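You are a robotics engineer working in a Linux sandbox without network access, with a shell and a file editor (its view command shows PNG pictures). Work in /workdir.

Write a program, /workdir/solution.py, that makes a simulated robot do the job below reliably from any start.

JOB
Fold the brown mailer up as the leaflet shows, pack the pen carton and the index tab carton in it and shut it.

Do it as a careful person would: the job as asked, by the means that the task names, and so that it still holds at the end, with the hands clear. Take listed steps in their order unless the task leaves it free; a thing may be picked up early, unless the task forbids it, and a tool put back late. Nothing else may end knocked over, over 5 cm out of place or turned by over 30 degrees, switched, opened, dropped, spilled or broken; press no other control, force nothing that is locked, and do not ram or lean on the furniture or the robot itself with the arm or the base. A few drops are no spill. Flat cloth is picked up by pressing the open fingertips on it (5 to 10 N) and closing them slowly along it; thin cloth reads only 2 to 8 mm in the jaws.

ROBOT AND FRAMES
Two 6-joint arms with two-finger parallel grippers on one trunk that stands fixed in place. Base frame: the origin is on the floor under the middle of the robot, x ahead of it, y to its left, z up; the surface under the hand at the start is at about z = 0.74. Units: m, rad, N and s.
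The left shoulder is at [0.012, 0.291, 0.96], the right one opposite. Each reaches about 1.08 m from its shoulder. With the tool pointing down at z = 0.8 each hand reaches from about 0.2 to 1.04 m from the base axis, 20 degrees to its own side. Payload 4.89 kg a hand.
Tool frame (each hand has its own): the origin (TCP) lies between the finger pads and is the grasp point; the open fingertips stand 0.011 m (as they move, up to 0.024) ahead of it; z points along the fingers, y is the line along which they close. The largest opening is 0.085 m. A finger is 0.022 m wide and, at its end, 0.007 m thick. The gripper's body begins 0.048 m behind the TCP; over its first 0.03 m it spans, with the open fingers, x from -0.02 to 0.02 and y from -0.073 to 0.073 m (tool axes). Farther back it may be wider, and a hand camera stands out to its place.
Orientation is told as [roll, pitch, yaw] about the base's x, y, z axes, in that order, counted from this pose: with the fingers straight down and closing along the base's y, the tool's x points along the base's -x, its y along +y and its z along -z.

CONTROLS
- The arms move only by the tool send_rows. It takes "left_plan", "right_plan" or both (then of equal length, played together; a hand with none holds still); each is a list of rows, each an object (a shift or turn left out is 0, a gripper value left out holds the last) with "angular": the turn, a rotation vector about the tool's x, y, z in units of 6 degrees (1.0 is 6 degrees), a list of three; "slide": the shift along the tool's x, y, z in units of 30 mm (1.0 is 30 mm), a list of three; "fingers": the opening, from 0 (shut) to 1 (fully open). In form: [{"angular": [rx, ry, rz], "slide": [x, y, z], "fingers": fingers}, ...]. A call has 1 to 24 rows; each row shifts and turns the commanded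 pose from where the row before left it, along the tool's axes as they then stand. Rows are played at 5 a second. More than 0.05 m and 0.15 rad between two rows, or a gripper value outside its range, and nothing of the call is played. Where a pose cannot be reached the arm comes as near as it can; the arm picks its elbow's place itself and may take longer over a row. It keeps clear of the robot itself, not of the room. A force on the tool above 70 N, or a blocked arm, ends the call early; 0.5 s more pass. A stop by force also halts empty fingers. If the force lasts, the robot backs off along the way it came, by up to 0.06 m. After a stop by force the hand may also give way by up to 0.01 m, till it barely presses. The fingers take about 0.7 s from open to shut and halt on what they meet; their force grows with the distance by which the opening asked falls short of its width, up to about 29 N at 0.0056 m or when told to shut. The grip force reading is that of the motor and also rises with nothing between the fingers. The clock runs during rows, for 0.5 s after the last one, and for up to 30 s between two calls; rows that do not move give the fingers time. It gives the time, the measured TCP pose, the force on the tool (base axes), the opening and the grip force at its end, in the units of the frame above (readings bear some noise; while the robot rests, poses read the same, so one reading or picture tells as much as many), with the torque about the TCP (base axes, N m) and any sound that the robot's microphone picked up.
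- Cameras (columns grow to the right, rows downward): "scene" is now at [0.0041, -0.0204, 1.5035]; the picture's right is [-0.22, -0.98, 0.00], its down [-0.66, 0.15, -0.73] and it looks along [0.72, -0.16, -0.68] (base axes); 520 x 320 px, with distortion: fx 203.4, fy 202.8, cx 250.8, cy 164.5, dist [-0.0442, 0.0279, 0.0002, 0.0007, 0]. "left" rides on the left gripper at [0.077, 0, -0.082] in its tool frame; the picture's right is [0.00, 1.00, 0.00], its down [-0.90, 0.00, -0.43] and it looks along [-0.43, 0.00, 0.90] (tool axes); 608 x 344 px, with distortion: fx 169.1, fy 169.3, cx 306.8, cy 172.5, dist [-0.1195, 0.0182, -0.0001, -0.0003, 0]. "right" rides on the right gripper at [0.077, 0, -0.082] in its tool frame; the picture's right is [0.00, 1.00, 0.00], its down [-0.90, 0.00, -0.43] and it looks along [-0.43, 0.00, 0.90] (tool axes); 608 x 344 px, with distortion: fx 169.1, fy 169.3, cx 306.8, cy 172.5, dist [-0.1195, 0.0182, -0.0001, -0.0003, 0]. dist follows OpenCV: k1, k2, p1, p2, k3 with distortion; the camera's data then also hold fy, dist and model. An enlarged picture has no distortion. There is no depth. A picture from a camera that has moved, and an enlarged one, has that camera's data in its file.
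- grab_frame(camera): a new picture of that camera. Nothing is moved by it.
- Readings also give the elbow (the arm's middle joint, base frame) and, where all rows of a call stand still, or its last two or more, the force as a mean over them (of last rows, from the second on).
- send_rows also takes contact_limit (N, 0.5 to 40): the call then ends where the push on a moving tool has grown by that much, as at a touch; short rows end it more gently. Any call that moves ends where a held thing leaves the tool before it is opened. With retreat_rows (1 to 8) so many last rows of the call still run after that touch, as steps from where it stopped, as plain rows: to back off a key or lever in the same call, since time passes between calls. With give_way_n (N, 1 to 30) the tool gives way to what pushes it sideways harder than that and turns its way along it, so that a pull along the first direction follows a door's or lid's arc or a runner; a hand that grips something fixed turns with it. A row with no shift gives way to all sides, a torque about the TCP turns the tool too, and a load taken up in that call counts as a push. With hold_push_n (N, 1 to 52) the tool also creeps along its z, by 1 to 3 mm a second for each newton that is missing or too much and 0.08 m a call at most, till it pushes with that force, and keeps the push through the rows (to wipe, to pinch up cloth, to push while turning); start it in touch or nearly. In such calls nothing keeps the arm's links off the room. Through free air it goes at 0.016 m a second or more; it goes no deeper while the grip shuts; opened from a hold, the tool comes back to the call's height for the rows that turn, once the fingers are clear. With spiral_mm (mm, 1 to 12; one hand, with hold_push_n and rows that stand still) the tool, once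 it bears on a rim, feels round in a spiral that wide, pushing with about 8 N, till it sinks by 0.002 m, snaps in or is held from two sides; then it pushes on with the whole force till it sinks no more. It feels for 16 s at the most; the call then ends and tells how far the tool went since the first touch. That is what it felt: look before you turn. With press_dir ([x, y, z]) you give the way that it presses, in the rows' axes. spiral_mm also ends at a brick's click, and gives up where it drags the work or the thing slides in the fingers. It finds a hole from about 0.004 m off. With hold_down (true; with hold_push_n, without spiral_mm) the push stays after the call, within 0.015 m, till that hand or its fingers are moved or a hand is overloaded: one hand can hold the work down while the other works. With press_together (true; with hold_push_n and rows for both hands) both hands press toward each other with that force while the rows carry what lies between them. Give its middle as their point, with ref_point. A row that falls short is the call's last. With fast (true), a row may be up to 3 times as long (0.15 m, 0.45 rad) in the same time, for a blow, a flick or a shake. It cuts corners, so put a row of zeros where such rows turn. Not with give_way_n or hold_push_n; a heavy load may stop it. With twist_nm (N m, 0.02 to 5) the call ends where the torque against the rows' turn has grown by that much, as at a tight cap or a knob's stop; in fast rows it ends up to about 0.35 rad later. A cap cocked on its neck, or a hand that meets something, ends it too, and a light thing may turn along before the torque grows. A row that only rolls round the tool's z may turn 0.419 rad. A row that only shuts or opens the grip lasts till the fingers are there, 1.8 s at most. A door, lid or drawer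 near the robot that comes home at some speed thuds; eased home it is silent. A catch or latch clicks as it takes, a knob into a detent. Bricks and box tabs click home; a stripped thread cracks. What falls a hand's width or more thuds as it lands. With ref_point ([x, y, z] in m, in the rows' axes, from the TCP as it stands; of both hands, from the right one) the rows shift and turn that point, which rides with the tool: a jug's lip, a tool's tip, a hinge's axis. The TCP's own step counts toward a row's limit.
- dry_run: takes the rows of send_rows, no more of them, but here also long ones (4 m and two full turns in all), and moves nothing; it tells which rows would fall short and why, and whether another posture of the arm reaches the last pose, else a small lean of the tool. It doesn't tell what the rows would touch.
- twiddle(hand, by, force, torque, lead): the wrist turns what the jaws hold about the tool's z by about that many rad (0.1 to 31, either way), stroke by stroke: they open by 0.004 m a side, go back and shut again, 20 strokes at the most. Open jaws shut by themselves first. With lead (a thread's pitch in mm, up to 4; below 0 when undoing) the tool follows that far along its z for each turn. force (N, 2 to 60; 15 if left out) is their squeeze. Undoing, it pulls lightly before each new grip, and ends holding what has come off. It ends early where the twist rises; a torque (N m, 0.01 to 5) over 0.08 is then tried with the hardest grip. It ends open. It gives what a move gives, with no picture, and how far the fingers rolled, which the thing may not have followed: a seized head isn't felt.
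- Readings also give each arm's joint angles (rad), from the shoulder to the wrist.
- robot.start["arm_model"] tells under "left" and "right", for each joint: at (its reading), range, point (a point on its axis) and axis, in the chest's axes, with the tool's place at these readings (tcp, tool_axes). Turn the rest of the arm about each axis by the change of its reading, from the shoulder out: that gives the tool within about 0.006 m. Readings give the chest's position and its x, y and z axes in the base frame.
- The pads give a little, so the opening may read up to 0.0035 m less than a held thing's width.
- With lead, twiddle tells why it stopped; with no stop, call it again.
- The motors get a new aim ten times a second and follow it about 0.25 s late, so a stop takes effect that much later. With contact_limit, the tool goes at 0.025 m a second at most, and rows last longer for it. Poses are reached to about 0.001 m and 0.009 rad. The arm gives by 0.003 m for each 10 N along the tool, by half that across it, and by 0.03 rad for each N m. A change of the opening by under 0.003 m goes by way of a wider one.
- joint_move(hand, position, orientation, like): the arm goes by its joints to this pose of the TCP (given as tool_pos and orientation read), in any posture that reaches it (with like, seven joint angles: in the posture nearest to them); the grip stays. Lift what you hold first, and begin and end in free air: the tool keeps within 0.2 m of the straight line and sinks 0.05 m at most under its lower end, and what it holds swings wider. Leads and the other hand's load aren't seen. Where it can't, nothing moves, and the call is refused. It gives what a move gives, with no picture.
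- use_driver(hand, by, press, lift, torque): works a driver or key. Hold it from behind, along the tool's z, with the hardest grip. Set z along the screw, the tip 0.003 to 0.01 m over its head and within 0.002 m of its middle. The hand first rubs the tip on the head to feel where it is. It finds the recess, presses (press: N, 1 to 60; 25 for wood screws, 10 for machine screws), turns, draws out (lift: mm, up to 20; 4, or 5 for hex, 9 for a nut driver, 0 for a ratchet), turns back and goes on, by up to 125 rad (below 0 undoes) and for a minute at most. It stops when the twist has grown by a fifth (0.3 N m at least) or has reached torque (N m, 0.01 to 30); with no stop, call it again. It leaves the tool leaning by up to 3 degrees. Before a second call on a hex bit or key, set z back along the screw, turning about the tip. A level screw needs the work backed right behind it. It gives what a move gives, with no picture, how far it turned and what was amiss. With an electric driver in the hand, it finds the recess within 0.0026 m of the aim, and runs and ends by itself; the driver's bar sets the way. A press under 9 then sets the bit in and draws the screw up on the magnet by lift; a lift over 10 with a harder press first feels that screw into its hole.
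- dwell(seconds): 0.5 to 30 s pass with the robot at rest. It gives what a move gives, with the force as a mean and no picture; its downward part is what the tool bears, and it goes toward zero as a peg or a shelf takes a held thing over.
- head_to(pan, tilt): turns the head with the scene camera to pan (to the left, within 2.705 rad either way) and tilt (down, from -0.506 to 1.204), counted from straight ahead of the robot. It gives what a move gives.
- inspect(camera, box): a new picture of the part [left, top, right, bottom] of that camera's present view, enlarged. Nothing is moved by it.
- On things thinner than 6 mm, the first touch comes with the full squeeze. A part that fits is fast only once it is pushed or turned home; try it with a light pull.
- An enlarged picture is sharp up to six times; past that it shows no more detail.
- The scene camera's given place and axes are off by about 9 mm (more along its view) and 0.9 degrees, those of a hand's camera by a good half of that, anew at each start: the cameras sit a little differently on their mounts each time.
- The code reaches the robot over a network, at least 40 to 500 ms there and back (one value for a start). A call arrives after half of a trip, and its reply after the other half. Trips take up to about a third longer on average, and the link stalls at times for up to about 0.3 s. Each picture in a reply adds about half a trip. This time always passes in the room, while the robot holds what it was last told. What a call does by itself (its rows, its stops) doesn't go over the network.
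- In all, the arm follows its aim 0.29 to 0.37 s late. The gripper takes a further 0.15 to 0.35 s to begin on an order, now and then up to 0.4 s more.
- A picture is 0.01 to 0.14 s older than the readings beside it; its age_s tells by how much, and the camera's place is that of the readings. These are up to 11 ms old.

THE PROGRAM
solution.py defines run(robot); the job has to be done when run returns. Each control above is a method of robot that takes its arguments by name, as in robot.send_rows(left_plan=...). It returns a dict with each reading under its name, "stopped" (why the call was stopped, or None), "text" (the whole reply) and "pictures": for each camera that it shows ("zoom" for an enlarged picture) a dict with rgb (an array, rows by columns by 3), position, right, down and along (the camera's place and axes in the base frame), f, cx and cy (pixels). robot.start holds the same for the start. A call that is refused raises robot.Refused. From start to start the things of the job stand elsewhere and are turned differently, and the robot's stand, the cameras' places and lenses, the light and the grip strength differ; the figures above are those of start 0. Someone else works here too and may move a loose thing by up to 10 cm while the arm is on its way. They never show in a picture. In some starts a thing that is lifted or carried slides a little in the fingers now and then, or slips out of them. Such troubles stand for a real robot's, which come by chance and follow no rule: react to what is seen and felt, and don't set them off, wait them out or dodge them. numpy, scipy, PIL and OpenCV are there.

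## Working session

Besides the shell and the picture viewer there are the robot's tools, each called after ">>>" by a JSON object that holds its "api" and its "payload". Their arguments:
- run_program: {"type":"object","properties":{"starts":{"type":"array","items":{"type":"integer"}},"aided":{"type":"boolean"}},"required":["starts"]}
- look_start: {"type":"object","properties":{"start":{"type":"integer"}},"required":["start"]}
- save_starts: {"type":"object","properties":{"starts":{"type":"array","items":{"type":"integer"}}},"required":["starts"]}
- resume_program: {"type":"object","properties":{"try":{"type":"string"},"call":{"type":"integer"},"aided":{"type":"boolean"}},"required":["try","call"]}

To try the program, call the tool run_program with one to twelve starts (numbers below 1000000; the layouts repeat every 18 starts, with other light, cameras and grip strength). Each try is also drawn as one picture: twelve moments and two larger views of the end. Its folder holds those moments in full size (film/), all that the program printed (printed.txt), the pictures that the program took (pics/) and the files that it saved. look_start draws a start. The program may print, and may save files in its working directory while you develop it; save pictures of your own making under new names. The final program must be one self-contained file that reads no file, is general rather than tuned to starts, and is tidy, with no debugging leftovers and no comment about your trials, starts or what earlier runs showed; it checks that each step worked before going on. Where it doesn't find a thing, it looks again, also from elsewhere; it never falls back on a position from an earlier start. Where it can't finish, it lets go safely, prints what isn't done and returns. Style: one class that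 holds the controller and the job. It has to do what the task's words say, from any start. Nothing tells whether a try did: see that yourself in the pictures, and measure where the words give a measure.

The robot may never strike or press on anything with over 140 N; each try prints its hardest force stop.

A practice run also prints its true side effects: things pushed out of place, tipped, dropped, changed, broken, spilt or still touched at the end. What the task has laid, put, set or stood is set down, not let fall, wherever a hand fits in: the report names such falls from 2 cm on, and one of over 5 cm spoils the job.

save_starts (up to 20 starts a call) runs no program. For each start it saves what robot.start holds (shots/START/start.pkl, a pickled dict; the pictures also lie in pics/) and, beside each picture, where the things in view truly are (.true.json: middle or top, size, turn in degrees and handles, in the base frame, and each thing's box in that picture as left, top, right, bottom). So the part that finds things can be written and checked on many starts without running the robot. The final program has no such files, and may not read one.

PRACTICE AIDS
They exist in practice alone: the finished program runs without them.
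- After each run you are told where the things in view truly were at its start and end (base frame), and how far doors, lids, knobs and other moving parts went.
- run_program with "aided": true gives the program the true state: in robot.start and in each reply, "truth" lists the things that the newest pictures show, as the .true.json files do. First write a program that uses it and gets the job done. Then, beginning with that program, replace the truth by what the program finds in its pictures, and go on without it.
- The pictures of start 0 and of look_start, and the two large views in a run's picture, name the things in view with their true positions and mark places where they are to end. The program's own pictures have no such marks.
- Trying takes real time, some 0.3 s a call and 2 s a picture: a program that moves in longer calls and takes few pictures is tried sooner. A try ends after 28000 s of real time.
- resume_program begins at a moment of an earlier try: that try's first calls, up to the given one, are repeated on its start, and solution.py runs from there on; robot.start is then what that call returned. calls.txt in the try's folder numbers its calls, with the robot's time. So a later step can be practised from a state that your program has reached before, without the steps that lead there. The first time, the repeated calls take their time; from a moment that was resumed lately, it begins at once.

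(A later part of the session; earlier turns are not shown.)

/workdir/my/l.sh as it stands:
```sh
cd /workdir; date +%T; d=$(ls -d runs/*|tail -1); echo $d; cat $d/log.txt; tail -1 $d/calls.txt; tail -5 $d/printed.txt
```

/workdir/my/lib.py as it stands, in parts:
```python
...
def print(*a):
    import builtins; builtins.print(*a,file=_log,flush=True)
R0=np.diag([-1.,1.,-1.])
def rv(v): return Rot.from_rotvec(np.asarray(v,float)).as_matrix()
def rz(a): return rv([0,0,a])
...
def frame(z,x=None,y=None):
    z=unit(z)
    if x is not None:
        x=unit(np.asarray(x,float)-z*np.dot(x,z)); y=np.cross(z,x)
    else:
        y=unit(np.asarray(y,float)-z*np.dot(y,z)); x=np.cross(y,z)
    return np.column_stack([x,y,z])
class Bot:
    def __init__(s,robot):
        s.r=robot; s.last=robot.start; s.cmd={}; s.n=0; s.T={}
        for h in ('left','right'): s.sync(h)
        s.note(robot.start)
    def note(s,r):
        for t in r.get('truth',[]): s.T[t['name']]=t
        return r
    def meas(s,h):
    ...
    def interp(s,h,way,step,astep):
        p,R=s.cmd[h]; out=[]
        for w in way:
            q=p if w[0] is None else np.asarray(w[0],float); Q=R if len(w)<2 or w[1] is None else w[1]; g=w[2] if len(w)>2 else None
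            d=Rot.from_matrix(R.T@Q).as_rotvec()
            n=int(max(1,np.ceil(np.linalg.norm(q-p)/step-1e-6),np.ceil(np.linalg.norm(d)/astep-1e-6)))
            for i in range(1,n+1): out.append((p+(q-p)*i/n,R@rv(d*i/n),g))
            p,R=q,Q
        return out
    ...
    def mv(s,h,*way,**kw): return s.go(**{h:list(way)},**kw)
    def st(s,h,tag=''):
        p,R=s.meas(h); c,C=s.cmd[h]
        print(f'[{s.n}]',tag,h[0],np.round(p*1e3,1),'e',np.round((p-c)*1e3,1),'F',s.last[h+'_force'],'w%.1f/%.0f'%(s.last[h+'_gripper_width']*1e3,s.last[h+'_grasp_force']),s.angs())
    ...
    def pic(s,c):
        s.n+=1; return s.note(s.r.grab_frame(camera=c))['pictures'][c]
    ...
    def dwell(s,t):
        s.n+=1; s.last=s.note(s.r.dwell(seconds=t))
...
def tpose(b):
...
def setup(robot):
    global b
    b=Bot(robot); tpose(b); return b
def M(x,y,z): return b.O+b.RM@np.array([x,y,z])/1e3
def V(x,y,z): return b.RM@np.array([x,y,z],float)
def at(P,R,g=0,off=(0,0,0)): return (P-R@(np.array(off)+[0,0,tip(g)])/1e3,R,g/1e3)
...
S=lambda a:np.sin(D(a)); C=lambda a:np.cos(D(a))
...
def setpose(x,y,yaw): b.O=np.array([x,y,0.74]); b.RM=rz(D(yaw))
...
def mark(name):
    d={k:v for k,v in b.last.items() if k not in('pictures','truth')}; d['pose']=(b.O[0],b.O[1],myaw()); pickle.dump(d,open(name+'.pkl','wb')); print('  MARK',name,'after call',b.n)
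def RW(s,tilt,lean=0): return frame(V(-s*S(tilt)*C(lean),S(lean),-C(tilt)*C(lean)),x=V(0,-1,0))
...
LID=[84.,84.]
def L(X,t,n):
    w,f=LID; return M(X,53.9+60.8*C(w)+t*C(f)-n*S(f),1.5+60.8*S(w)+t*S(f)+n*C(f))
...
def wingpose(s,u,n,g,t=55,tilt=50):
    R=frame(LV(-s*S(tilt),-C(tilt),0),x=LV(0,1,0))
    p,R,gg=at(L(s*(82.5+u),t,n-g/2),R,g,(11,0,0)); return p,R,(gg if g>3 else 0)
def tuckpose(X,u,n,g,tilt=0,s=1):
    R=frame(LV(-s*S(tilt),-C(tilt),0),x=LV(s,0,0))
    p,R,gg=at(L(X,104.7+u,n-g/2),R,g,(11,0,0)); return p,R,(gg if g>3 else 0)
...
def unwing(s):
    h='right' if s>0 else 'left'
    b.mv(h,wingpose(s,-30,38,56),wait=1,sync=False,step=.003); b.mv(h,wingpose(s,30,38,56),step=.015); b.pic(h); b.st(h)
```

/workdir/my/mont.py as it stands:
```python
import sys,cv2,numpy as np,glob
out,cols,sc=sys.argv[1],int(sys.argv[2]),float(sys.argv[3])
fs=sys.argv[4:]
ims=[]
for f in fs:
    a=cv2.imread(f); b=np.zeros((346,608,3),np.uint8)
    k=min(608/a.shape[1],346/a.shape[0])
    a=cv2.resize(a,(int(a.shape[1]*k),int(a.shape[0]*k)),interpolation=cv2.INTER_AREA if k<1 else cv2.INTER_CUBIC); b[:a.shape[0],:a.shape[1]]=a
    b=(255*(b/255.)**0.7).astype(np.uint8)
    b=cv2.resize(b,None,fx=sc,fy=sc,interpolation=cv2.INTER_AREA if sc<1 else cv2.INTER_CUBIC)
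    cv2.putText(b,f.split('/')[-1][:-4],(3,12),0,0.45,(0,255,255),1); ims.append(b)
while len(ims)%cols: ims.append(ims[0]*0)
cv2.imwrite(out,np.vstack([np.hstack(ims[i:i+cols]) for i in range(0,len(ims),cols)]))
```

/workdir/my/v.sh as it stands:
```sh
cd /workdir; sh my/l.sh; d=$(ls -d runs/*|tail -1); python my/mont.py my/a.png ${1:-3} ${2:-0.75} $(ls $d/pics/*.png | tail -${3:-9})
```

>>> {"api": "resume_program", "payload": {"try": "027_start5", "call": 155, "aided": true}}

```text
start 5: the program ran to its end; ended at 333 s after 35 calls; force stops 0; side effects: order box lid is still touched; order box left dust is still touched; picture: runs/029_start5/film.png
truly, at the start (base frame, m): brown mailer middle [0.814, -0.382, 0.741], turned -82.0 degrees; pen carton middle [0.851, -0.066, 0.749], turned 43.0 degrees; brown mailer inside top [0.818, -0.382, 0.743], turned -82.0 degrees; index tab carton middle [1.039, -0.155, 0.749], turned -86.0 degrees; figure six block middle [0.78, 0.082, 0.765], turned -93.0 degrees; figure two block middle [0.77, 0.172, 0.765], turned -84.0 degrees; figure three block middle [0.89, 0.057, 0.765], turned -85.0 degrees; word block middle [0.77, 0.282, 0.765], turned -92.0 degrees; brown mailer left inner wall middle [0.787, -0.193, 0.741], turned to 0.0 degrees (shut 90.0, open 0.0); brown mailer right front ear middle [0.747, -0.506, 0.741], turned to -0.0 degrees (shut 90.0, open 0.0); brown mailer front wall middle [0.73, -0.394, 0.741], turned to 0.0 degrees (shut 90.0, open 0.0); brown mailer left wall top middle [0.792, -0.226, 0.741], turned to 0.0 degrees (shut 90.0, open 0.0); grooved post middle [1.0, 0.049, 0.798], turned -180.0 degrees; grooved post middle [1.0, 0.101, 0.798], turned -180.0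 degrees; sign foot middle [0.9, 0.28, 0.771], turned -90.0 degrees; brown mailer left front ear middle [0.715, -0.281, 0.741], turned to -0.0 degrees (shut 90.0, open 0.0)
truly, at the end (base frame, m): brown mailer middle [0.751, -0.283, 0.742], turned -88.0 degrees; pen carton middle [0.888, -0.032, 0.749], turned 39.0 degrees; brown mailer inside top [0.755, -0.283, 0.743], turned -88.0 degrees; index tab carton middle [1.039, -0.155, 0.749], turned -86.0 degrees; brown mailer left lid wing middle [0.813, -0.222, 0.855], turned to 172.0 degrees (shut 90.0, open 0.0); brown mailer right lid wing middle [0.798, -0.361, 0.857], turned to 96.9 degrees (shut 90.0, open 0.0); brown mailer lid middle [0.818, -0.281, 0.854], turned to -0.1 degrees (shut 90.0, open 0.0); brown mailer right wall top middle [0.754, -0.373, 0.803], turned to 79.9 degrees (shut 90.0, open 0.0); brown mailer left wall top middle [0.749, -0.193, 0.803], turned to 81.0 degrees (shut 90.0, open 0.0); brown mailer left back ear middle [0.782, -0.192, 0.773], turned to 89.4 degrees (shut 90.0, open 0.0); brown mailer right back ear middle [0.787, -0.372, 0.773], turned to 89.4 degrees (shut 90.0, open 0.0); brown mailer tuck flap middle [0.827, -0.281, 0.933], turned to 0.6 degrees (shut 90.0, open 0.0); brown mailer right outer wall middle [0.754, -0.377, 0.772], turned to 89.6 degrees (shut 90.0, open 0.0); brown mailer left inner wall middle [0.749, -0.197, 0.774], turned to 98.3 degrees (shut 90.0, open 0.0); brown mailer right inner wall middle [0.753, -0.37, 0.774], turned to 99.4 degrees (shut 90.0, open 0.0); brown mailer left outer wall middle [0.748, -0.19, 0.772], turned to 89.6 degrees (shut 90.0, open 0.0)
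truly, parts that move: brown mailer left inner wall turns from 90 (shut) to 0 (open) degrees: 0 at the start, 0 to 98.3 on the way, 98.3 at the end; brown mailer right front ear turns from 90 (shut) to 0 (open) degrees: -0 at the start, -0 to 89.8 on the way, 89.5 at the end; brown mailer front wall turns from 90 (shut) to 0 (open) degrees: 0 at the start, 0 to 87.6 on the way, 87.5 at the end; brown mailer left wall top turns from 90 (shut) to 0 (open) degrees: 0 at the start, 0 to 81 on the way, 81 at the end; brown mailer left front ear turns from 90 (shut) to 0 (open) degrees: -0 at the start, -0 to -0 on the way, -0 at the end; brown mailer right outer wall turns from 90 (shut) to 0 (open) degrees: 90 at the start, 89.6 to 90.3 on the way, 89.6 at the end; brown mailer right inner wall turns from 90 (shut) to 0 (open) degrees: 99.4 at the start, 99.2 to 99.4 on the way, 99.4 at the end; brown mailer right wall top turns from 90 (shut) to 0 (open) degrees: 81.1 at the start, 79.9 to 81.2 on the way, 79.9 at the end
```

```bash
cd /workdir; sh my/v.sh 4 0.6 15
```

```text
14:33:23
runs/029_start5
  pose [ 749.8 -279.4  740. ] -89.7 tilt 0
[3] 45 l [ 798.5 -146.3  864.5] e [-0.1 -0.1 -0.8] F [0.7, 1.8, -0.2] w0.0/27 row=90 riw=99 rwt=81 rfe=90 bw=84 fw=88 l=6 lwt=81 low=90 llw=32 rbe=90
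[5] 105 l [ 781.3 -178.7  867. ] e [ 0.5  0.1 -0.2] F [0.1, 2.9, -0.9] w0.0/27 row=90 riw=99 rwt=81 rfe=90 bw=84 fw=88 l=4 lwt=81 low=90 llw=103 rbe=90
[7]  l [ 808.6 -138.8  862.9] e [-0.1  0.  -0. ] F [-0.5, -0.8, -0.1] w43.5/0 row=90 riw=99 rwt=81 rfe=90 bw=84 fw=88 lwt=81 low=90 llw=52 rbe=90
[9]  l [ 809.3 -193.3  863.1] e [ 0.4 -0.5  0.2] F [-0.7, 2.0, 0.9] w43.5/0 row=90 riw=99 rwt=81 rfe=90 bw=84 fw=88 lwt=81 low=90 llw=123 rbe=90
[11]  l [ 810.1 -200.4  864.4] e [ 1.  -0.8  0.5] F [-0.1, 0.8, -0.8] w29.9/1 row=90 riw=99 rwt=81 rfe=90 bw=84 fw=88 l=-2 lwt=81 low=90 llw=138 rbe=90
[13]  l [ 812.1 -205.2  864. ] e [ 0.9 -0.2 -0.2] F [-0.7, 2.1, 0.6] w14.5/2 row=90 riw=99 rwt=81 rfe=90 bw=84 fw=88 lwt=81 low=90 llw=160 rbe=90
[15]  l [ 815.1 -206.6  864.1] e [0.5 0.5 0.3] F [-0.5, 2.7, 0.6] w7.3/8 row=90 riw=99 rwt=81 rfe=90 bw=84 fw=88 lwt=81 low=90 llw=172 rbe=90
  MARK w1 after call 15
[20] 45 r [ 800.5 -412.1  865.8] e [ 0.5 -0.1  0.5] F [1.6, -2.2, -0.4] w0.1/28 row=90 riw=99 rwt=80 rfe=90 bw=84 rlw=34 fw=88 lwt=81 low=90 llw=172 rbe=89 lbe=89 liw=98
[22] 105 r [ 781.9 -380.2  867.1] e [ 0.  -0.5 -0.1] F [0.9, -2.0, -0.5] w0.1/27 row=90 riw=99 rwt=80 rfe=90 bw=84 rlw=106 fw=88 lwt=81 low=90 llw=172 rbe=89 lbe=89 liw=98
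[24]  r [ 810.8 -419.5  863.6] e [ 0.6 -0.2  0.7] F [0.7, 0.3, 0.5] w43.7/0 row=90 riw=99 rwt=80 rfe=90 bw=84 rlw=54 fw=88 lwt=81 low=90 llw=172 rbe=89 lbe=89 liw=98
[26]  r [ 811.1 -364.7  862.9] e [ 1.2  0.6 -0. ] F [0.1, -0.8, -0.7] w43.7/0 row=90 riw=99 rwt=80 rfe=90 bw=84 rlw=127 fw=88 lwt=81 low=90 llw=172 rbe=89 lbe=89 liw=98
[28]  r [ 810.9 -357.7  864.4] e [0.9 0.8 0.5] F [0.0, -2.0, 0.5] w30.1/0 row=90 riw=99 rwt=80 rfe=90 bw=84 rlw=141 fw=88 lwt=81 low=90 llw=172 rbe=89 lbe=89 liw=98
[30]  r [ 812.6 -353.3  864.4] e [ 0.6 -0.2  0.2] F [0.4, -1.5, 1.1] w14.3/1 row=90 riw=99 rwt=80 rfe=90 bw=84 rlw=162 fw=88 lwt=81 low=90 llw=172 rbe=89 lbe=89 liw=98
[32]  r [ 816.  -351.   864.2] e [ 0.6 -0.   0.4] F [-0.2, -3.3, -0.6] w8.2/9 row=90 riw=99 rwt=80 rfe=90 bw=84 rlw=172 fw=88 lwt=81 low=90 llw=172 rbe=89 lbe=89 liw=98
[35]  r [ 807.9 -413.8  862.5] e [0. 0. 0.] F [0.7, 0.0, 0.4] w56.3/0 row=90 riw=99 rwt=80 rfe=90 bw=84 rlw=97 fw=88 lwt=81 low=90 llw=172 rbe=89 lbe=89 liw=98
  MARK w2 after call 35
190 332.8 s grab_frame
```

View /workdir/my/a.png

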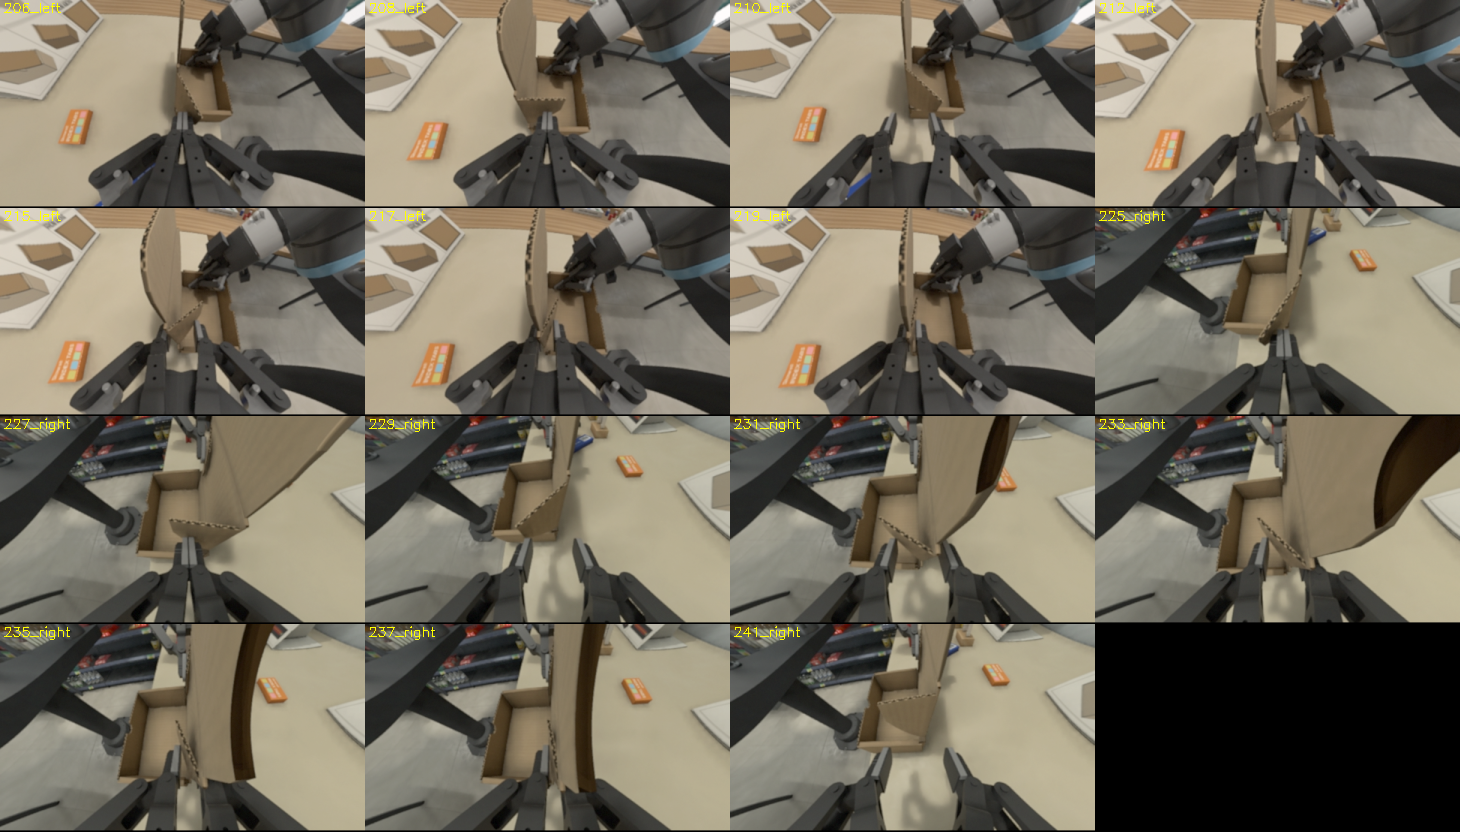

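```bash
cd /workdir; cat > my/e16.py <<'E'
def run(robot):
    b=setup(robot); h='right'
    T=lambda u,n,g=0:tuckpose(45,u,n,g,15)
    def sw(a,r=36): return T(r*C(a)+1.5*S(a),r*S(a)-(1.5+6.5*np.sign(C(a)))*abs(C(a))**.5)
    b.mv(h,wingpose(1,60,-10,0,t=110),tuckpose(140,50,-30,0,15),T(36,-30))
    for A in ((0,15,30,45),(60,75,90),(105,120),(135,)):
        b.mv(h,*[sw(a) for a in A],sync=False,step=.015); b.pic(h); b.st(h,A[-1])
    b.mv(h,sw(110),sw(80),sw(50),T(70,20)); b.pic(h); b.st(h); tpose(b); mark('t1')
    Rh=frame(V(-S(15),0,-C(15)),x=V(1,0,0)); Hd=lambda z:at(M(89,-10,64.2+z),Rh,50,(-11,0,0))
    b.mv(h,at(M(150,0,200),Rh,50),Hd(60),Hd(8)); b.mv(h,Hd(-3.5),sync=False,step=.004); b.pic(h); b.st(h)
    unwing(-1); tpose(b); mark('hold')
E
cat my/lib.py my/e16.py > solution.py;python my/fake.py runs/029*/w2.pkl
```

```text
call 1 right ['q6'] ['b.mv(h,wingpose(1,60,-10,0,t=110),tuckpose(140,50,-30,0,15),T(36,-30))']
fake ok: calls 18 time 21
```

>>> {"api": "resume_program", "payload": {"try": "029_start5", "call": 190, "aided": true}}

```text
start 5: the program crashed; ended at 338 s after 1 calls; force stops 0; side effects: order box lid is still touched; order box left dust is still touched; picture: runs/030_start5/film.png
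truly, at the start (base frame, m): brown mailer middle [0.814, -0.382, 0.741], turned -82.0 degrees; pen carton middle [0.851, -0.066, 0.749], turned 43.0 degrees; brown mailer inside top [0.818, -0.382, 0.743], turned -82.0 degrees; index tab carton middle [1.039, -0.155, 0.749], turned -86.0 degrees; figure six block middle [0.78, 0.082, 0.765], turned -93.0 degrees; figure two block middle [0.77, 0.172, 0.765], turned -84.0 degrees; figure three block middle [0.89, 0.057, 0.765], turned -85.0 degrees; word block middle [0.77, 0.282, 0.765], turned -92.0 degrees; brown mailer left inner wall middle [0.787, -0.193, 0.741], turned to 0.0 degrees (shut 90.0, open 0.0); brown mailer right front ear middle [0.747, -0.506, 0.741], turned to -0.0 degrees (shut 90.0, open 0.0); brown mailer front wall middle [0.73, -0.394, 0.741], turned to 0.0 degrees (shut 90.0, open 0.0); brown mailer left wall top middle [0.792, -0.226, 0.741], turned to 0.0 degrees (shut 90.0, open 0.0); grooved post middle [1.0, 0.049, 0.798], turned -180.0 degrees; grooved post middle [1.0, 0.101, 0.798], turned -180.0 degrees; sign foot middle [0.9, 0.28, 0.771], turned -90.0 degrees; brown mailer left front ear middle [0.715, -0.281, 0.741], turned to -0.0 degrees (shut 90.0, open 0.0)
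truly, at the end (base frame, m): brown mailer middle [0.751, -0.283, 0.742], turned -88.0 degrees; pen carton middle [0.888, -0.032, 0.749], turned 39.0 degrees; brown mailer inside top [0.755, -0.283, 0.743], turned -88.0 degrees; index tab carton middle [1.039, -0.155, 0.749], turned -86.0 degrees; brown mailer left lid wing middle [0.813, -0.222, 0.855], turned to 172.0 degrees (shut 90.0, open 0.0); brown mailer lid middle [0.818, -0.281, 0.854], turned to 0.0 degrees (shut 90.0, open 0.0); brown mailer left wall top middle [0.749, -0.193, 0.803], turned to 81.0 degrees (shut 90.0, open 0.0); brown mailer tuck flap middle [0.827, -0.281, 0.933], turned to 0.6 degrees (shut 90.0, open 0.0); brown mailer left inner wall middle [0.749, -0.197, 0.774], turned to 98.3 degrees (shut 90.0, open 0.0); brown mailer left outer wall middle [0.749, -0.19, 0.772], turned to 89.6 degrees (shut 90.0, open 0.0); brown mailer back wall middle [0.809, -0.281, 0.772], turned to 83.5 degrees (shut 90.0, open 0.0); brown mailer right lid wing middle [0.798, -0.361, 0.857], turned to 96.9 degrees (shut 90.0, open 0.0); brown mailer front wall middle [0.696, -0.285, 0.772], turned to 87.4 degrees (shut 90.0, open 0.0); brown mailer right wall top middle [0.754, -0.373, 0.803], turned to 79.9 degrees (shut 90.0, open 0.0); brown mailer right inner wall middle [0.754, -0.369, 0.774], turned to 99.4 degrees (shut 90.0, open 0.0); brown mailer right outer wall middle [0.754, -0.376, 0.772], turned to 89.6 degrees (shut 90.0, open 0.0)
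truly, parts that move: brown mailer left inner wall turns from 90 (shut) to 0 (open) degrees: 0 at the start, 0 to 98.3 on the way, 98.3 at the end; brown mailer right front ear turns from 90 (shut) to 0 (open) degrees: -0 at the start, -0 to 89.8 on the way, 89.5 at the end; brown mailer front wall turns from 90 (shut) to 0 (open) degrees: 0 at the start, 0 to 87.6 on the way, 87.4 at the end; brown mailer left wall top turns from 90 (shut) to 0 (open) degrees: 0 at the start, 0 to 81 on the way, 81 at the end; brown mailer left front ear turns from 90 (shut) to 0 (open) degrees: -0 at the start, -0 to -0 on the way, -0 at the end; brown mailer right outer wall turns from 90 (shut) to 0 (open) degrees: 90 at the start, 89.6 to 90.3 on the way, 89.6 at the end; brown mailer right inner wall turns from 90 (shut) to 0 (open) degrees: 99.4 at the start, 99.2 to 99.4 on the way, 99.4 at the end; brown mailer right wall top turns from 90 (shut) to 0 (open) degrees: 81.1 at the start, 79.9 to 81.2 on the way, 79.9 at the end
Traceback (most recent call last):
  File "solution.py", line 215, in run
    b.mv(h,wingpose(1,60,-10,0,t=110),tuckpose(140,50,-30,0,15),T(36,-30))
    ~~~~^^^^^^^^^^^^^^^^^^^^^^^^^^^^^^^^^^^^^^^^^^^^^^^^^^^^^^^^^^^^^^^^^^
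  File "solution.py", line 71, in mv
    def mv(s,h,*way,**kw): return s.go(**{h:list(way)},**kw)
                                  ~~~~^^^^^^^^^^^^^^^^^^^^^^
  File "solution.py", line 63, in go
    if e>0.025: raise RuntimeError('fell short %s %.0f call %d'%(h,e*1e3,s.n))
                ^^^^^^^^^^^^^^^^^^^^^^^^^^^^^^^^^^^^^^^^^^^^^^^^^^^^^^^^^^^^^^
RuntimeError: fell short right 27 call 1
```

```bash
cd /workdir; sh my/v.sh 4 0.6 8
```

```text
14:36:31
runs/030_start5
  pose [ 751. -283.  740.] -88.1 tilt 0
191 337.4 s send_rows
                                  ~~~~^^^^^^^^^^^^^^^^^^^^^^
  File "solution.py", line 63, in go
    if e>0.025: raise RuntimeError('fell short %s %.0f call %d'%(h,e*1e3,s.n))
                ^^^^^^^^^^^^^^^^^^^^^^^^^^^^^^^^^^^^^^^^^^^^^^^^^^^^^^^^^^^^^^
RuntimeError: fell short right 27 call 1
```

View /workdir/my/a.png

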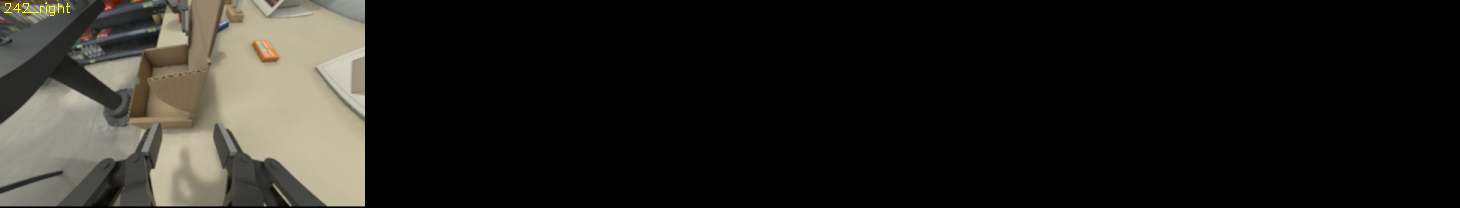

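```bash
cd /workdir; python - <<'E'
s=open('my/lib.py').read()
s=s.replace("""            d=Rot.from_matrix(R.T@Q).as_rotvec()
""","""            a0=sr(R); d=sr(Q)-a0; fine=[rs(a0+d*f) for f in np.linspace(0,1,9)]; tot=8*max(Rot.from_matrix(u.T@v).magnitude() for u,v in zip(fine,fine[1:]))
""").replace("np.ceil(np.linalg.norm(d)/astep-1e-6)","np.ceil(tot/astep-1e-6)").replace("R@rv(d*i/n),g))","rs(a0+d*i/n),g))")
s=s.replace("class Bot:","""def sr(R):
    z=R[:,2]; ax=np.cross([0,0,-1.],z); n=np.linalg.norm(ax); w=ax/n*np.arctan2(n,-z[2]) if n>1e-9 else np.zeros(3)
    K=rv(-w)@R@R0.T; return np.array([w[0],w[1],np.arctan2(K[1,0],K[0,0])])
def rs(a): return rv([a[0],a[1],0])@rz(a[2])@R0
class Bot:""")
open('my/lib.py','w').write(s)
E
cat my/lib.py my/e16.py > solution.py;python my/fake.py runs/029*/w2.pkl
python - <<'E'
import pickle,numpy as np
from scipy.spatial.transform import Rotation as Rot
np.set_printoptions(precision=3,suppress=True,linewidth=200)
for i in range(18):
    st=pickle.load(open(f'/workdir/shots/{i}/start.pkl','rb')); o=[]
    for h in('left','right'):
        c=st['pictures'][h]; R=Rot.from_euler('xyz',st[h+'_orientation']).as_matrix()@np.diag([-1.,1,-1])
        o+=[(R.T@(np.array(c['position'])-st[h+'_tool_pos'])*1e3).round(), R.T@c['along'], round(c['f'])]
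    print(i,*o,st['chest position'])
E
```

```text
fake ok: calls 18 time 21
0 [ 77.  -1. -81.] [-0.43   0.     0.903] 169 [ 78.  -1. -82.] [-0.43   0.001  0.903] 169 [0.0, 0.0002, 0.9601]
1 [ 77.   1. -81.] [-0.43  -0.001  0.903] 169 [ 76.   1. -82.] [-0.429 -0.001  0.903] 169 [0.0, 0.0001, 0.9601]
2 [ 76.  -0. -81.] [-0.429 -0.001  0.903] 169 [ 76.  -1. -82.] [-0.43  -0.     0.903] 169 [0.0001, -0.0001, 0.9601]
3 [ 76.   1. -81.] [-0.43  -0.001  0.903] 169 [ 76.   0. -82.] [-0.43  -0.001  0.903] 169 [-0.0, -0.0001, 0.9601]
4 [ 76.  -0. -81.] [-0.43  -0.001  0.903] 169 [ 76.  -0. -82.] [-0.43  -0.001  0.903] 169 [-0.0, -0.0, 0.96]
5 [ 77.   0. -78.] [-0.429  0.001  0.903] 169 [ 78.   1. -82.] [-0.43   0.001  0.903] 169 [-0.0, 0.0001, 0.96]
6 [ 77.   1. -81.] [-0.431 -0.     0.902] 169 [ 77.   1. -82.] [-0.431  0.     0.902] 169 [-0.0, -0.0, 0.9601]
7 [ 78.  -0. -81.] [-0.43  -0.001  0.903] 169 [ 77.  -0. -81.] [-0.43  -0.001  0.903] 169 [-0.0001, -0.0001, 0.96]
8 [ 76.  -1. -81.] [-0.429 -0.     0.903] 169 [ 76.  -1. -82.] [-0.429  0.     0.903] 169 [-0.0001, -0.0, 0.9599]
9 [ 77.  -1. -81.] [-0.43  -0.001  0.903] 169 [ 77.  -1. -82.] [-0.43  -0.001  0.903] 169 [-0.0001, 0.0001, 0.9601]
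10 [ 77.   1. -81.] [-0.432  0.     0.902] 169 [ 77.   1. -82.] [-0.432  0.001  0.902] 169 [0.0, -0.0002, 0.96]
11 [ 78.   0. -81.] [-0.43  -0.001  0.903] 169 [ 78.   1. -82.] [-0.431  0.     0.902] 169 [0.0, -0.0002, 0.9601]
12 [ 78.  -0. -81.] [-0.43   0.002  0.903] 169 [ 78.   0. -82.] [-0.431  0.003  0.902] 169 [-0.0, 0.0001, 0.9601]
13 [ 76.  -1. -81.] [-0.431 -0.001  0.902] 169 [ 76.  -1. -82.] [-0.431 -0.001  0.902] 169 [0.0001, 0.0002, 0.9599]
14 [ 77.  -1. -81.] [-0.429 -0.001  0.903] 169 [ 77.  -1. -82.] [-0.43  -0.001  0.903] 169 [0.0, 0.0001, 0.9599]
15 [ 77.   1. -81.] [-0.431 -0.002  0.902] 169 [ 77.   1. -82.] [-0.431 -0.001  0.902] 169 [-0.0001, 0.0, 0.96]
16 [ 77.   1. -81.] [-0.429 -0.001  0.903] 169 [ 76.   1. -82.] [-0.429 -0.001  0.903] 169 [-0.0001, -0.0001, 0.9601]
17 [ 77.   1. -81.] [-0.431 -0.001  0.902] 169 [ 77.   1. -82.] [-0.431 -0.001  0.902] 169 [0.0001, -0.0003, 0.9599]
```

>>> {"api": "resume_program", "payload": {"try": "029_start5", "call": 190, "aided": true}}

```text
start 5: the program ran to its end; ended at 362 s after 18 calls; force stops 0; side effects: order box right roll is still touched; picture: runs/031_start5/film.png
truly, at the start (base frame, m): brown mailer middle [0.814, -0.382, 0.741], turned -82.0 degrees; pen carton middle [0.851, -0.066, 0.749], turned 43.0 degrees; brown mailer inside top [0.818, -0.382, 0.743], turned -82.0 degrees; index tab carton middle [1.039, -0.155, 0.749], turned -86.0 degrees; figure six block middle [0.78, 0.082, 0.765], turned -93.0 degrees; figure two block middle [0.77, 0.172, 0.765], turned -84.0 degrees; figure three block middle [0.89, 0.057, 0.765], turned -85.0 degrees; word block middle [0.77, 0.282, 0.765], turned -92.0 degrees; brown mailer left inner wall middle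 [0.787, -0.193, 0.741], turned to 0.0 degrees (shut 90.0, open 0.0); brown mailer right front ear middle [0.747, -0.506, 0.741], turned to -0.0 degrees (shut 90.0, open 0.0); brown mailer front wall middle [0.73, -0.394, 0.741], turned to 0.0 degrees (shut 90.0, open 0.0); brown mailer left wall top middle [0.792, -0.226, 0.741], turned to 0.0 degrees (shut 90.0, open 0.0); grooved post middle [1.0, 0.049, 0.798], turned -180.0 degrees; grooved post middle [1.0, 0.101, 0.798], turned -180.0 degrees; sign foot middle [0.9, 0.28, 0.771], turned -90.0 degrees; brown mailer left front ear middle [0.715, -0.281, 0.741], turned to -0.0 degrees (shut 90.0, open 0.0)
truly, at the end (base frame, m): brown mailer middle [0.75, -0.283, 0.742], turned -88.0 degrees; pen carton middle [0.888, -0.032, 0.749], turned 39.0 degrees; brown mailer inside top [0.754, -0.283, 0.744], turned -88.0 degrees; index tab carton middle [1.039, -0.155, 0.749], turned -86.0 degrees; brown mailer right wall top middle [0.753, -0.374, 0.803], turned to 79.8 degrees (shut 90.0, open 0.0); brown mailer right outer wall middle [0.754, -0.377, 0.772], turned to 89.6 degrees (shut 90.0, open 0.0); brown mailer right inner wall middle [0.753, -0.37, 0.774], turned to 99.4 degrees (shut 90.0, open 0.0); brown mailer left lid wing middle [0.793, -0.206, 0.858], turned to 103.5 degrees (shut 90.0, open 0.0); brown mailer right lid wing middle [0.798, -0.362, 0.857], turned to 96.2 degrees (shut 90.0, open 0.0); brown mailer left wall top middle [0.747, -0.193, 0.804], turned to 81.0 degrees (shut 90.0, open 0.0); brown mailer left back ear middle [0.781, -0.192, 0.774], turned to 89.4 degrees (shut 90.0, open 0.0); brown mailer left outer wall middle [0.747, -0.19, 0.773], turned to 89.6 degrees (shut 90.0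, open 0.0); brown mailer left inner wall middle [0.747, -0.197, 0.775], turned to 98.3 degrees (shut 90.0, open 0.0); brown mailer front wall middle [0.695, -0.285, 0.772], turned to 87.3 degrees (shut 90.0, open 0.0); brown mailer left front ear middle [0.716, -0.194, 0.773], turned to 89.4 degrees (shut 90.0, open 0.0); brown mailer lid middle [0.818, -0.282, 0.855], turned to -0.7 degrees (shut 90.0, open 0.0)
truly, parts that move: brown mailer left inner wall turns from 90 (shut) to 0 (open) degrees: 0 at the start, 0 to 98.3 on the way, 98.3 at the end; brown mailer right front ear turns from 90 (shut) to 0 (open) degrees: -0 at the start, -0 to -0 on the way, -0 at the end; brown mailer front wall turns from 90 (shut) to 0 (open) degrees: 0 at the start, 0 to 87.4 on the way, 87.3 at the end; brown mailer left wall top turns from 90 (shut) to 0 (open) degrees: 0 at the start, 0 to 81 on the way, 81 at the end; brown mailer left front ear turns from 90 (shut) to 0 (open) degrees: -0 at the start, -0 to 89.4 on the way, 89.4 at the end; brown mailer left lid wing turns from 90 (shut) to 0 (open) degrees: 172 at the start, 103.5 to 172 on the way, 103.5 at the end; brown mailer right lid wing turns from 90 (shut) to 0 (open) degrees: 96.9 at the start, 96.2 to 96.9 on the way, 96.2 at the end; brown mailer lid turns from 90 (shut) to 0 (open) degrees: -0.1 at the start, -0.7 to 5.5 on the way, -0.7 at the end
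```

```bash
cd /workdir; sh my/v.sh 4 0.6 8
```

```text
14:38:56
runs/031_start5
  pose [ 751. -283.  740.] -88.1 tilt 0
[4] 45 r [ 811.7 -321.2  961.5] e [1.4 0.4 1.4] F [4.2, -0.8, 4.0] w0.0/28 llw=172 rlw=97 l=5 rwt=80 lwt=81 lbe=89 rbe=89 tf=20 row=90 liw=98 riw=99 low=90 bw=84 fw=87
[6] 90 r [ 792.1 -321.4  939. ] e [1.5 0.9 1.9] F [3.9, 0.9, 4.8] w0.0/28 llw=172 rlw=97 l=3 rwt=80 lwt=81 lbe=89 rbe=89 tf=84 row=90 liw=98 riw=99 low=90 bw=84 fw=87
[8] 120 r [ 790.4 -321.7  921.6] e [0.5 0.6 2.8] F [0.2, 0.2, 5.6] w0.0/28 llw=172 rlw=96 l=4 rwt=80 lwt=81 lbe=89 rbe=89 tf=117 row=90 liw=98 riw=99 low=90 bw=84 fw=87
[10] 135 r [ 794.7 -322.1  912.9] e [0.5 0.  2.3] F [-0.9, 0.7, 5.1] w0.0/28 llw=172 rlw=96 l=4 rwt=80 lwt=81 lbe=89 rbe=89 tf=133 row=90 liw=98 riw=99 low=90 bw=84 fw=87
[12]  r [ 813.5 -321.2 1002.6] e [0. 0. 0.] F [-0.6, -0.2, 0.1] w0.0/28 llw=172 rlw=96 rwt=80 lwt=81 lbe=89 rbe=89 tf=70 row=90 liw=98 riw=99 low=90 bw=84 fw=87
  pose [ 749.  -282.5  740. ] -88.7 tilt 1
  MARK t1 after call 12
[15]  r [ 741.6 -387.5  822.6] e [0.2 0.2 4.7] F [-0.9, 2.3, 10.1] w50.8/1 llw=172 rlw=96 rwt=80 lwt=81 lbe=89 rbe=89 tf=70 row=90 liw=98 riw=99 low=90 bw=84 fw=87
[18]  l [ 802.3 -146.4  862.8] e [0. 0. 0.] F [-0.5, 0.9, 0.6] w56.6/0 llw=104 rlw=96 rwt=80 lwt=81 lbe=89 rbe=89 tf=70 row=90 liw=98 riw=99 low=90 bw=84 fw=87 lfe=89
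  pose [ 750.2 -283.   740. ] -87.9 tilt 0
  MARK hold after call 18
208 361.4 s grab_frame
```

View /workdir/my/a.png

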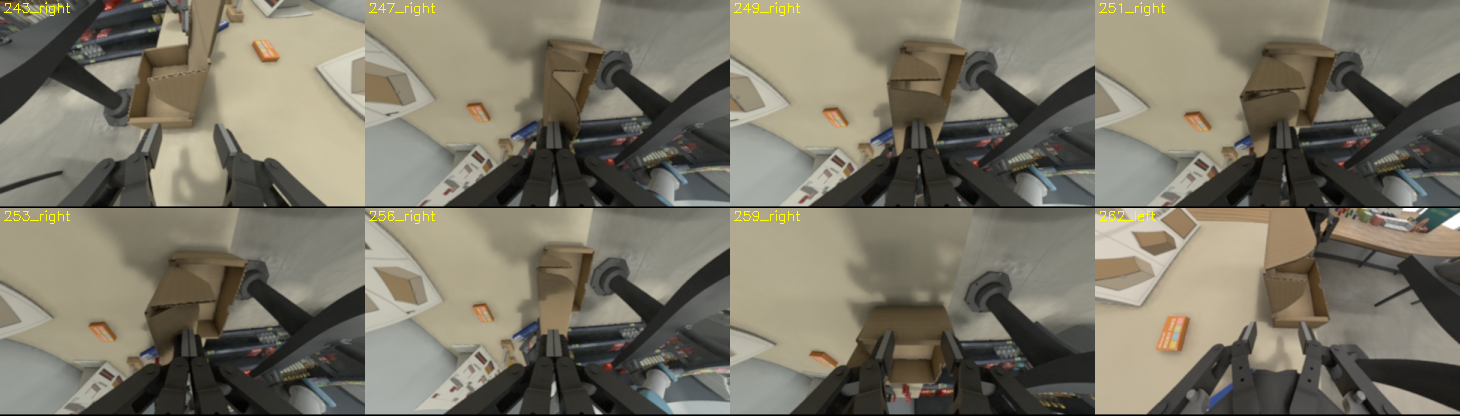

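```bash
cd /workdir; cat > my/e17.py <<'E'
def run(robot):
    b=setup(robot); h='left'
    def K(f,th,up=0,d=22):
        LID[1]=f; e=-11
        if f+th<180: d+=22; e=11
        return at(L(0,104.7+d*C(th)+1.5*S(th),d*S(th)-1.5*C(th))+[0,0,up/1e3],RW(-1,15,np.interp(f,[120,160],[0,20])),0,(e,6.5,0))
    b.mv(h,wingpose(-1,60,10,0,t=160),K(84,70,30),K(84,70,4)); b.pic(h); b.st(h)
    th=lambda f:np.interp(f,[84,100,120,140,150,160,165],[70,80,92,102,104,101,97])
    for A in ((92,100,110,120),(130,140),(145,),(150,),(155,),(160,164)):
        b.mv(h,*[K(f,th(f)) for f in A],sync=False,step=.01); b.pic(h); b.st(h,A[-1])
    mark('in')
    b.mv(h,K(164,90),K(164,75,0),K(164,75,50)); b.pic(h); b.st(h)
    def Tp(f,n=0): LID[1]=f; return at(L(0,90,-1.5-n),RW(-1,15),0,(-11,6.5,0))
    b.mv(h,Tp(150,10))
    for f in (165,170,175,178,180,182):
        b.mv(h,Tp(f),sync=False,step=.006); b.pic(h); b.st(h,f)
    b.mv(h,Tp(170,60)); b.pic(h); b.st(h); b.dwell(10); b.pic('scene'); b.st(h); mark('shut')
E
cat my/lib.py my/e17.py > solution.py;python my/fake.py runs/031*/hold.pkl; python - <<'E'
import sys; sys.path.insert(0,'/workdir/my'); import lib
from lib import *
class B: pass
lib.b=B(); setpose(.75,-.28,-90); print(RW(-1,15))
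E
```

```text
call 1 left ['slack -0.079'] ['b.mv(h,wingpose(-1,60,10,0,t=160),K(84,70,30),K(84,70,4)); b.pic(h); b']
call 3 left ['slack -0.072'] ['b.mv(h,*[K(f,th(f)) for f in A],sync=False,step=.01); b.pic(h); b.st(h']
call 5 left ['slack -0.015'] ['b.mv(h,*[K(f,th(f)) for f in A],sync=False,step=.01); b.pic(h); b.st(h']
call 17 left ['slack -0.010'] ['b.mv(h,Tp(150,10))']
call 18 left ['slack -0.010'] ['b.mv(h,Tp(f),sync=False,step=.006); b.pic(h); b.st(h,f)']
call 20 left ['slack 0.004'] ['b.mv(h,Tp(f),sync=False,step=.006); b.pic(h); b.st(h,f)']
call 22 left ['slack 0.006'] ['b.mv(h,Tp(f),sync=False,step=.006); b.pic(h); b.st(h,f)']
call 24 left ['slack 0.008'] ['b.mv(h,Tp(f),sync=False,step=.006); b.pic(h); b.st(h,f)']
call 26 left ['slack 0.009'] ['b.mv(h,Tp(f),sync=False,step=.006); b.pic(h); b.st(h,f)']
call 28 left ['slack 0.009'] ['b.mv(h,Tp(f),sync=False,step=.006); b.pic(h); b.st(h,f)']
call 30 left ['slack -0.010'] ["b.mv(h,Tp(170,60)); b.pic(h); b.st(h); b.dwell(10); b.pic('scene'); b."]
fake ok: calls 33 time 34
[[-1.     -0.      0.    ]
 [-0.      0.9659 -0.2588]
 [ 0.     -0.2588 -0.9659]]
```

```bash
cd /workdir; sed -i 's/if f+th<180/if f+th<195/; s/RW(-1,15,np.interp(f,\[120,160\],\[0,20\]))/RW(-1,35,15)/; s/RW(-1,15),0/RW(-1,30,5),0/' my/e17.py; cat my/lib.py my/e17.py > solution.py;python my/fake.py runs/031*/hold.pkl
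```

```text
fake ok: calls 33 time 33
```

>>> {"api": "resume_program", "payload": {"try": "031_start5", "call": 208, "aided": true}}

```text
start 5: the program ran to its end; ended at 408 s after 33 calls; force stops 0; side effects: order box right roll is still touched; picture: runs/032_start5/film.png
truly, at the start (base frame, m): brown mailer middle [0.814, -0.382, 0.741], turned -82.0 degrees; pen carton middle [0.851, -0.066, 0.749], turned 43.0 degrees; brown mailer inside top [0.818, -0.382, 0.743], turned -82.0 degrees; index tab carton middle [1.039, -0.155, 0.749], turned -86.0 degrees; figure six block middle [0.78, 0.082, 0.765], turned -93.0 degrees; figure two block middle [0.77, 0.172, 0.765], turned -84.0 degrees; figure three block middle [0.89, 0.057, 0.765], turned -85.0 degrees; word block middle [0.77, 0.282, 0.765], turned -92.0 degrees; brown mailer left inner wall middle [0.787, -0.193, 0.741], turned to 0.0 degrees (shut 90.0, open 0.0); brown mailer right front ear middle [0.747, -0.506, 0.741], turned to -0.0 degrees (shut 90.0, open 0.0); brown mailer front wall middle [0.73, -0.394, 0.741], turned to 0.0 degrees (shut 90.0, open 0.0); brown mailer left wall top middle [0.792, -0.226, 0.741], turned to 0.0 degrees (shut 90.0, open 0.0); grooved post middle [1.0, 0.049, 0.798], turned -180.0 degrees; grooved post middle [1.0, 0.101, 0.798], turned -180.0 degrees; sign foot middle [0.9, 0.28, 0.771], turned -90.0 degrees; brown mailer left front ear middle [0.715, -0.281, 0.741], turned to -0.0 degrees (shut 90.0, open 0.0)
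truly, at the end (base frame, m): brown mailer middle [0.75, -0.283, 0.742], turned -88.0 degrees; pen carton middle [0.888, -0.032, 0.749], turned 39.0 degrees; brown mailer inside top [0.754, -0.283, 0.743], turned -88.0 degrees; index tab carton middle [1.039, -0.155, 0.749], turned -86.0 degrees; brown mailer right wall top middle [0.753, -0.374, 0.803], turned to 79.8 degrees (shut 90.0, open 0.0); brown mailer right outer wall middle [0.754, -0.377, 0.772], turned to 89.6 degrees (shut 90.0, open 0.0); brown mailer right inner wall middle [0.753, -0.37, 0.774], turned to 99.4 degrees (shut 90.0, open 0.0); brown mailer right lid wing middle [0.798, -0.362, 0.857], turned to 96.1 degrees (shut 90.0, open 0.0); brown mailer lid middle [0.817, -0.281, 0.854], turned to 0.1 degrees (shut 90.0, open 0.0); brown mailer left lid wing middle [0.793, -0.205, 0.857], turned to 103.4 degrees (shut 90.0, open 0.0); brown mailer front wall middle [0.695, -0.286, 0.772], turned to 87.1 degrees (shut 90.0, open 0.0); brown mailer left wall top middle [0.747, -0.193, 0.803], turned to 81.0 degrees (shut 90.0, open 0.0); brown mailer back wall middle [0.808, -0.281, 0.772], turned to 83.5 degrees (shut 90.0, open 0.0); brown mailer left inner wall middle [0.747, -0.197, 0.774], turned to 98.3 degrees (shut 90.0, open 0.0); brown mailer left front ear middle [0.715, -0.195, 0.772], turned to 89.4 degrees (shut 90.0, open 0.0); brown mailer left outer wall middle [0.747, -0.19, 0.773], turned to 89.6 degrees (shut 90.0, open 0.0)
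truly, parts that move: brown mailer left inner wall turns from 90 (shut) to 0 (open) degrees: 0 at the start, 0 to 98.3 on the way, 98.3 at the end; brown mailer right front ear turns from 90 (shut) to 0 (open) degrees: -0 at the start, -0 to 89.5 on the way, 89.5 at the end; brown mailer front wall turns from 90 (shut) to 0 (open) degrees: 0 at the start, 0 to 87.4 on the way, 87.1 at the end; brown mailer left wall top turns from 90 (shut) to 0 (open) degrees: 0 at the start, 0 to 81 on the way, 81 at the end; brown mailer left front ear turns from 90 (shut) to 0 (open) degrees: -0 at the start, -0 to 89.4 on the way, 89.4 at the end; brown mailer left lid wing turns from 90 (shut) to 0 (open) degrees: 172 at the start, 103.4 to 172 on the way, 103.4 at the end; brown mailer right lid wing turns from 90 (shut) to 0 (open) degrees: 96.9 at the start, 96.1 to 96.9 on the way, 96.1 at the end; brown mailer lid turns from 90 (shut) to 0 (open) degrees: -0.1 at the start, -0.7 to 5.5 on the way, 0.1 at the end
```

```bash
cd /workdir; sed -i 's/ [lr][oi]w=[0-9]*//g; s/ [lr]wt=[0-9]*//g; s/ [lr][bf]e=[0-9]*//g' runs/032*/log.txt; sh my/v.sh 4 0.6 16
```

```text
14:44:33
runs/032_start5
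  pose [ 750.2 -283.   740. ] -87.9 tilt 0
[2]  l [ 787.  -272.4  955.6] e [0. 0. 0.] F [-0.3, 0.4, -0.2] w0.0/29 llw=104 rlw=96 fw=87 tf=70 bw=84
[4] 120 l [ 721.  -278.   902.6] e [-0.7 -0.2  0.1] F [-0.9, 0.3, 0.0] w0.0/29 llw=104 rlw=96 fw=87 tf=70 bw=84
[6] 140 l [ 700.6 -278.9  871.1] e [-1.  -0.3  0.3] F [-0.1, -0.2, -0.8] w0.0/29 llw=104 rlw=96 fw=87 tf=70 bw=84
[8] 145 l [ 697.5 -278.4  863.2] e [-0.6  0.3  0.8] F [0.0, -0.4, 0.3] w0.0/29 llw=104 rlw=96 fw=87 tf=70 bw=84
[10] 150 l [ 695.  -278.7  854.2] e [-0.3  0.1  0.4] F [-0.5, 0.2, -0.3] w0.0/29 llw=103 rlw=96 fw=87 tf=70 bw=84
[12] 155 l [ 691.7 -279.1  845. ] e [-0.7 -0.2 -0.3] F [-0.2, -0.4, 0.3] w0.0/29 llw=103 rlw=96 fw=87 tf=70 bw=84
[14] 164 l [ 687.4 -279.7  829.7] e [-0.8 -0.6  0.2] F [-0.2, 0.1, 0.0] w0.0/29 llw=103 rlw=96 fw=87 tf=70 bw=84
  MARK in after call 14
[16]  l [ 679.6 -279.9  882.6] e [0. 0. 0.] F [-0.8, 0.6, 0.2] w0.0/29 llw=103 rlw=96 fw=87 tf=70 bw=84
[19] 165 l [ 711.7 -278.3  850.1] e [1.  0.4 0.4] F [-0.3, -0.3, -0.4] w0.0/29 llw=103 rlw=96 fw=87 tf=70 bw=84
[21] 170 l [ 709.6 -277.8  841.8] e [ 0.7  1.  -0.2] F [0.0, 0.4, -0.4] w0.0/29 llw=103 rlw=96 fw=87 tf=70 bw=84
[23] 175 l [ 708.1 -278.2  834.9] e [0.4 0.6 0.6] F [-0.2, 0.0, 0.0] w0.0/29 llw=103 rlw=96 fw=87 tf=70 bw=84
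[25] 178 l [ 707.9 -278.   829.9] e [0.5 0.8 0.3] F [-0.8, 0.2, -0.1] w0.0/29 llw=103 rlw=96 fw=87 tf=70 bw=84
[27] 180 l [ 707.8 -278.9  827. ] e [ 0.5 -0.1  0.6] F [0.1, 0.6, 0.3] w0.0/29 llw=103 rlw=96 fw=87 tf=70 bw=84
[29] 182 l [ 707.6 -278.8  824. ] e [0.3 0.  0.7] F [0.6, 0.9, 0.0] w0.0/29 llw=103 rlw=96 fw=87 tf=70 bw=84
[31]  l [ 719.9 -278.4  901.2] e [0. 0. 0.] F [-0.2, 0.2, 0.1] w0.0/28 llw=103 rlw=96 fw=87 tf=70 bw=84
[33]  l [ 719.6 -278.3  901.5] e [-0.3  0.1  0.3] F [0.1, -0.7, -0.3] w0.0/29 llw=103 rlw=96 fw=87 tf=70 bw=84
  MARK shut after call 33
241 407.7 s grab_frame
```

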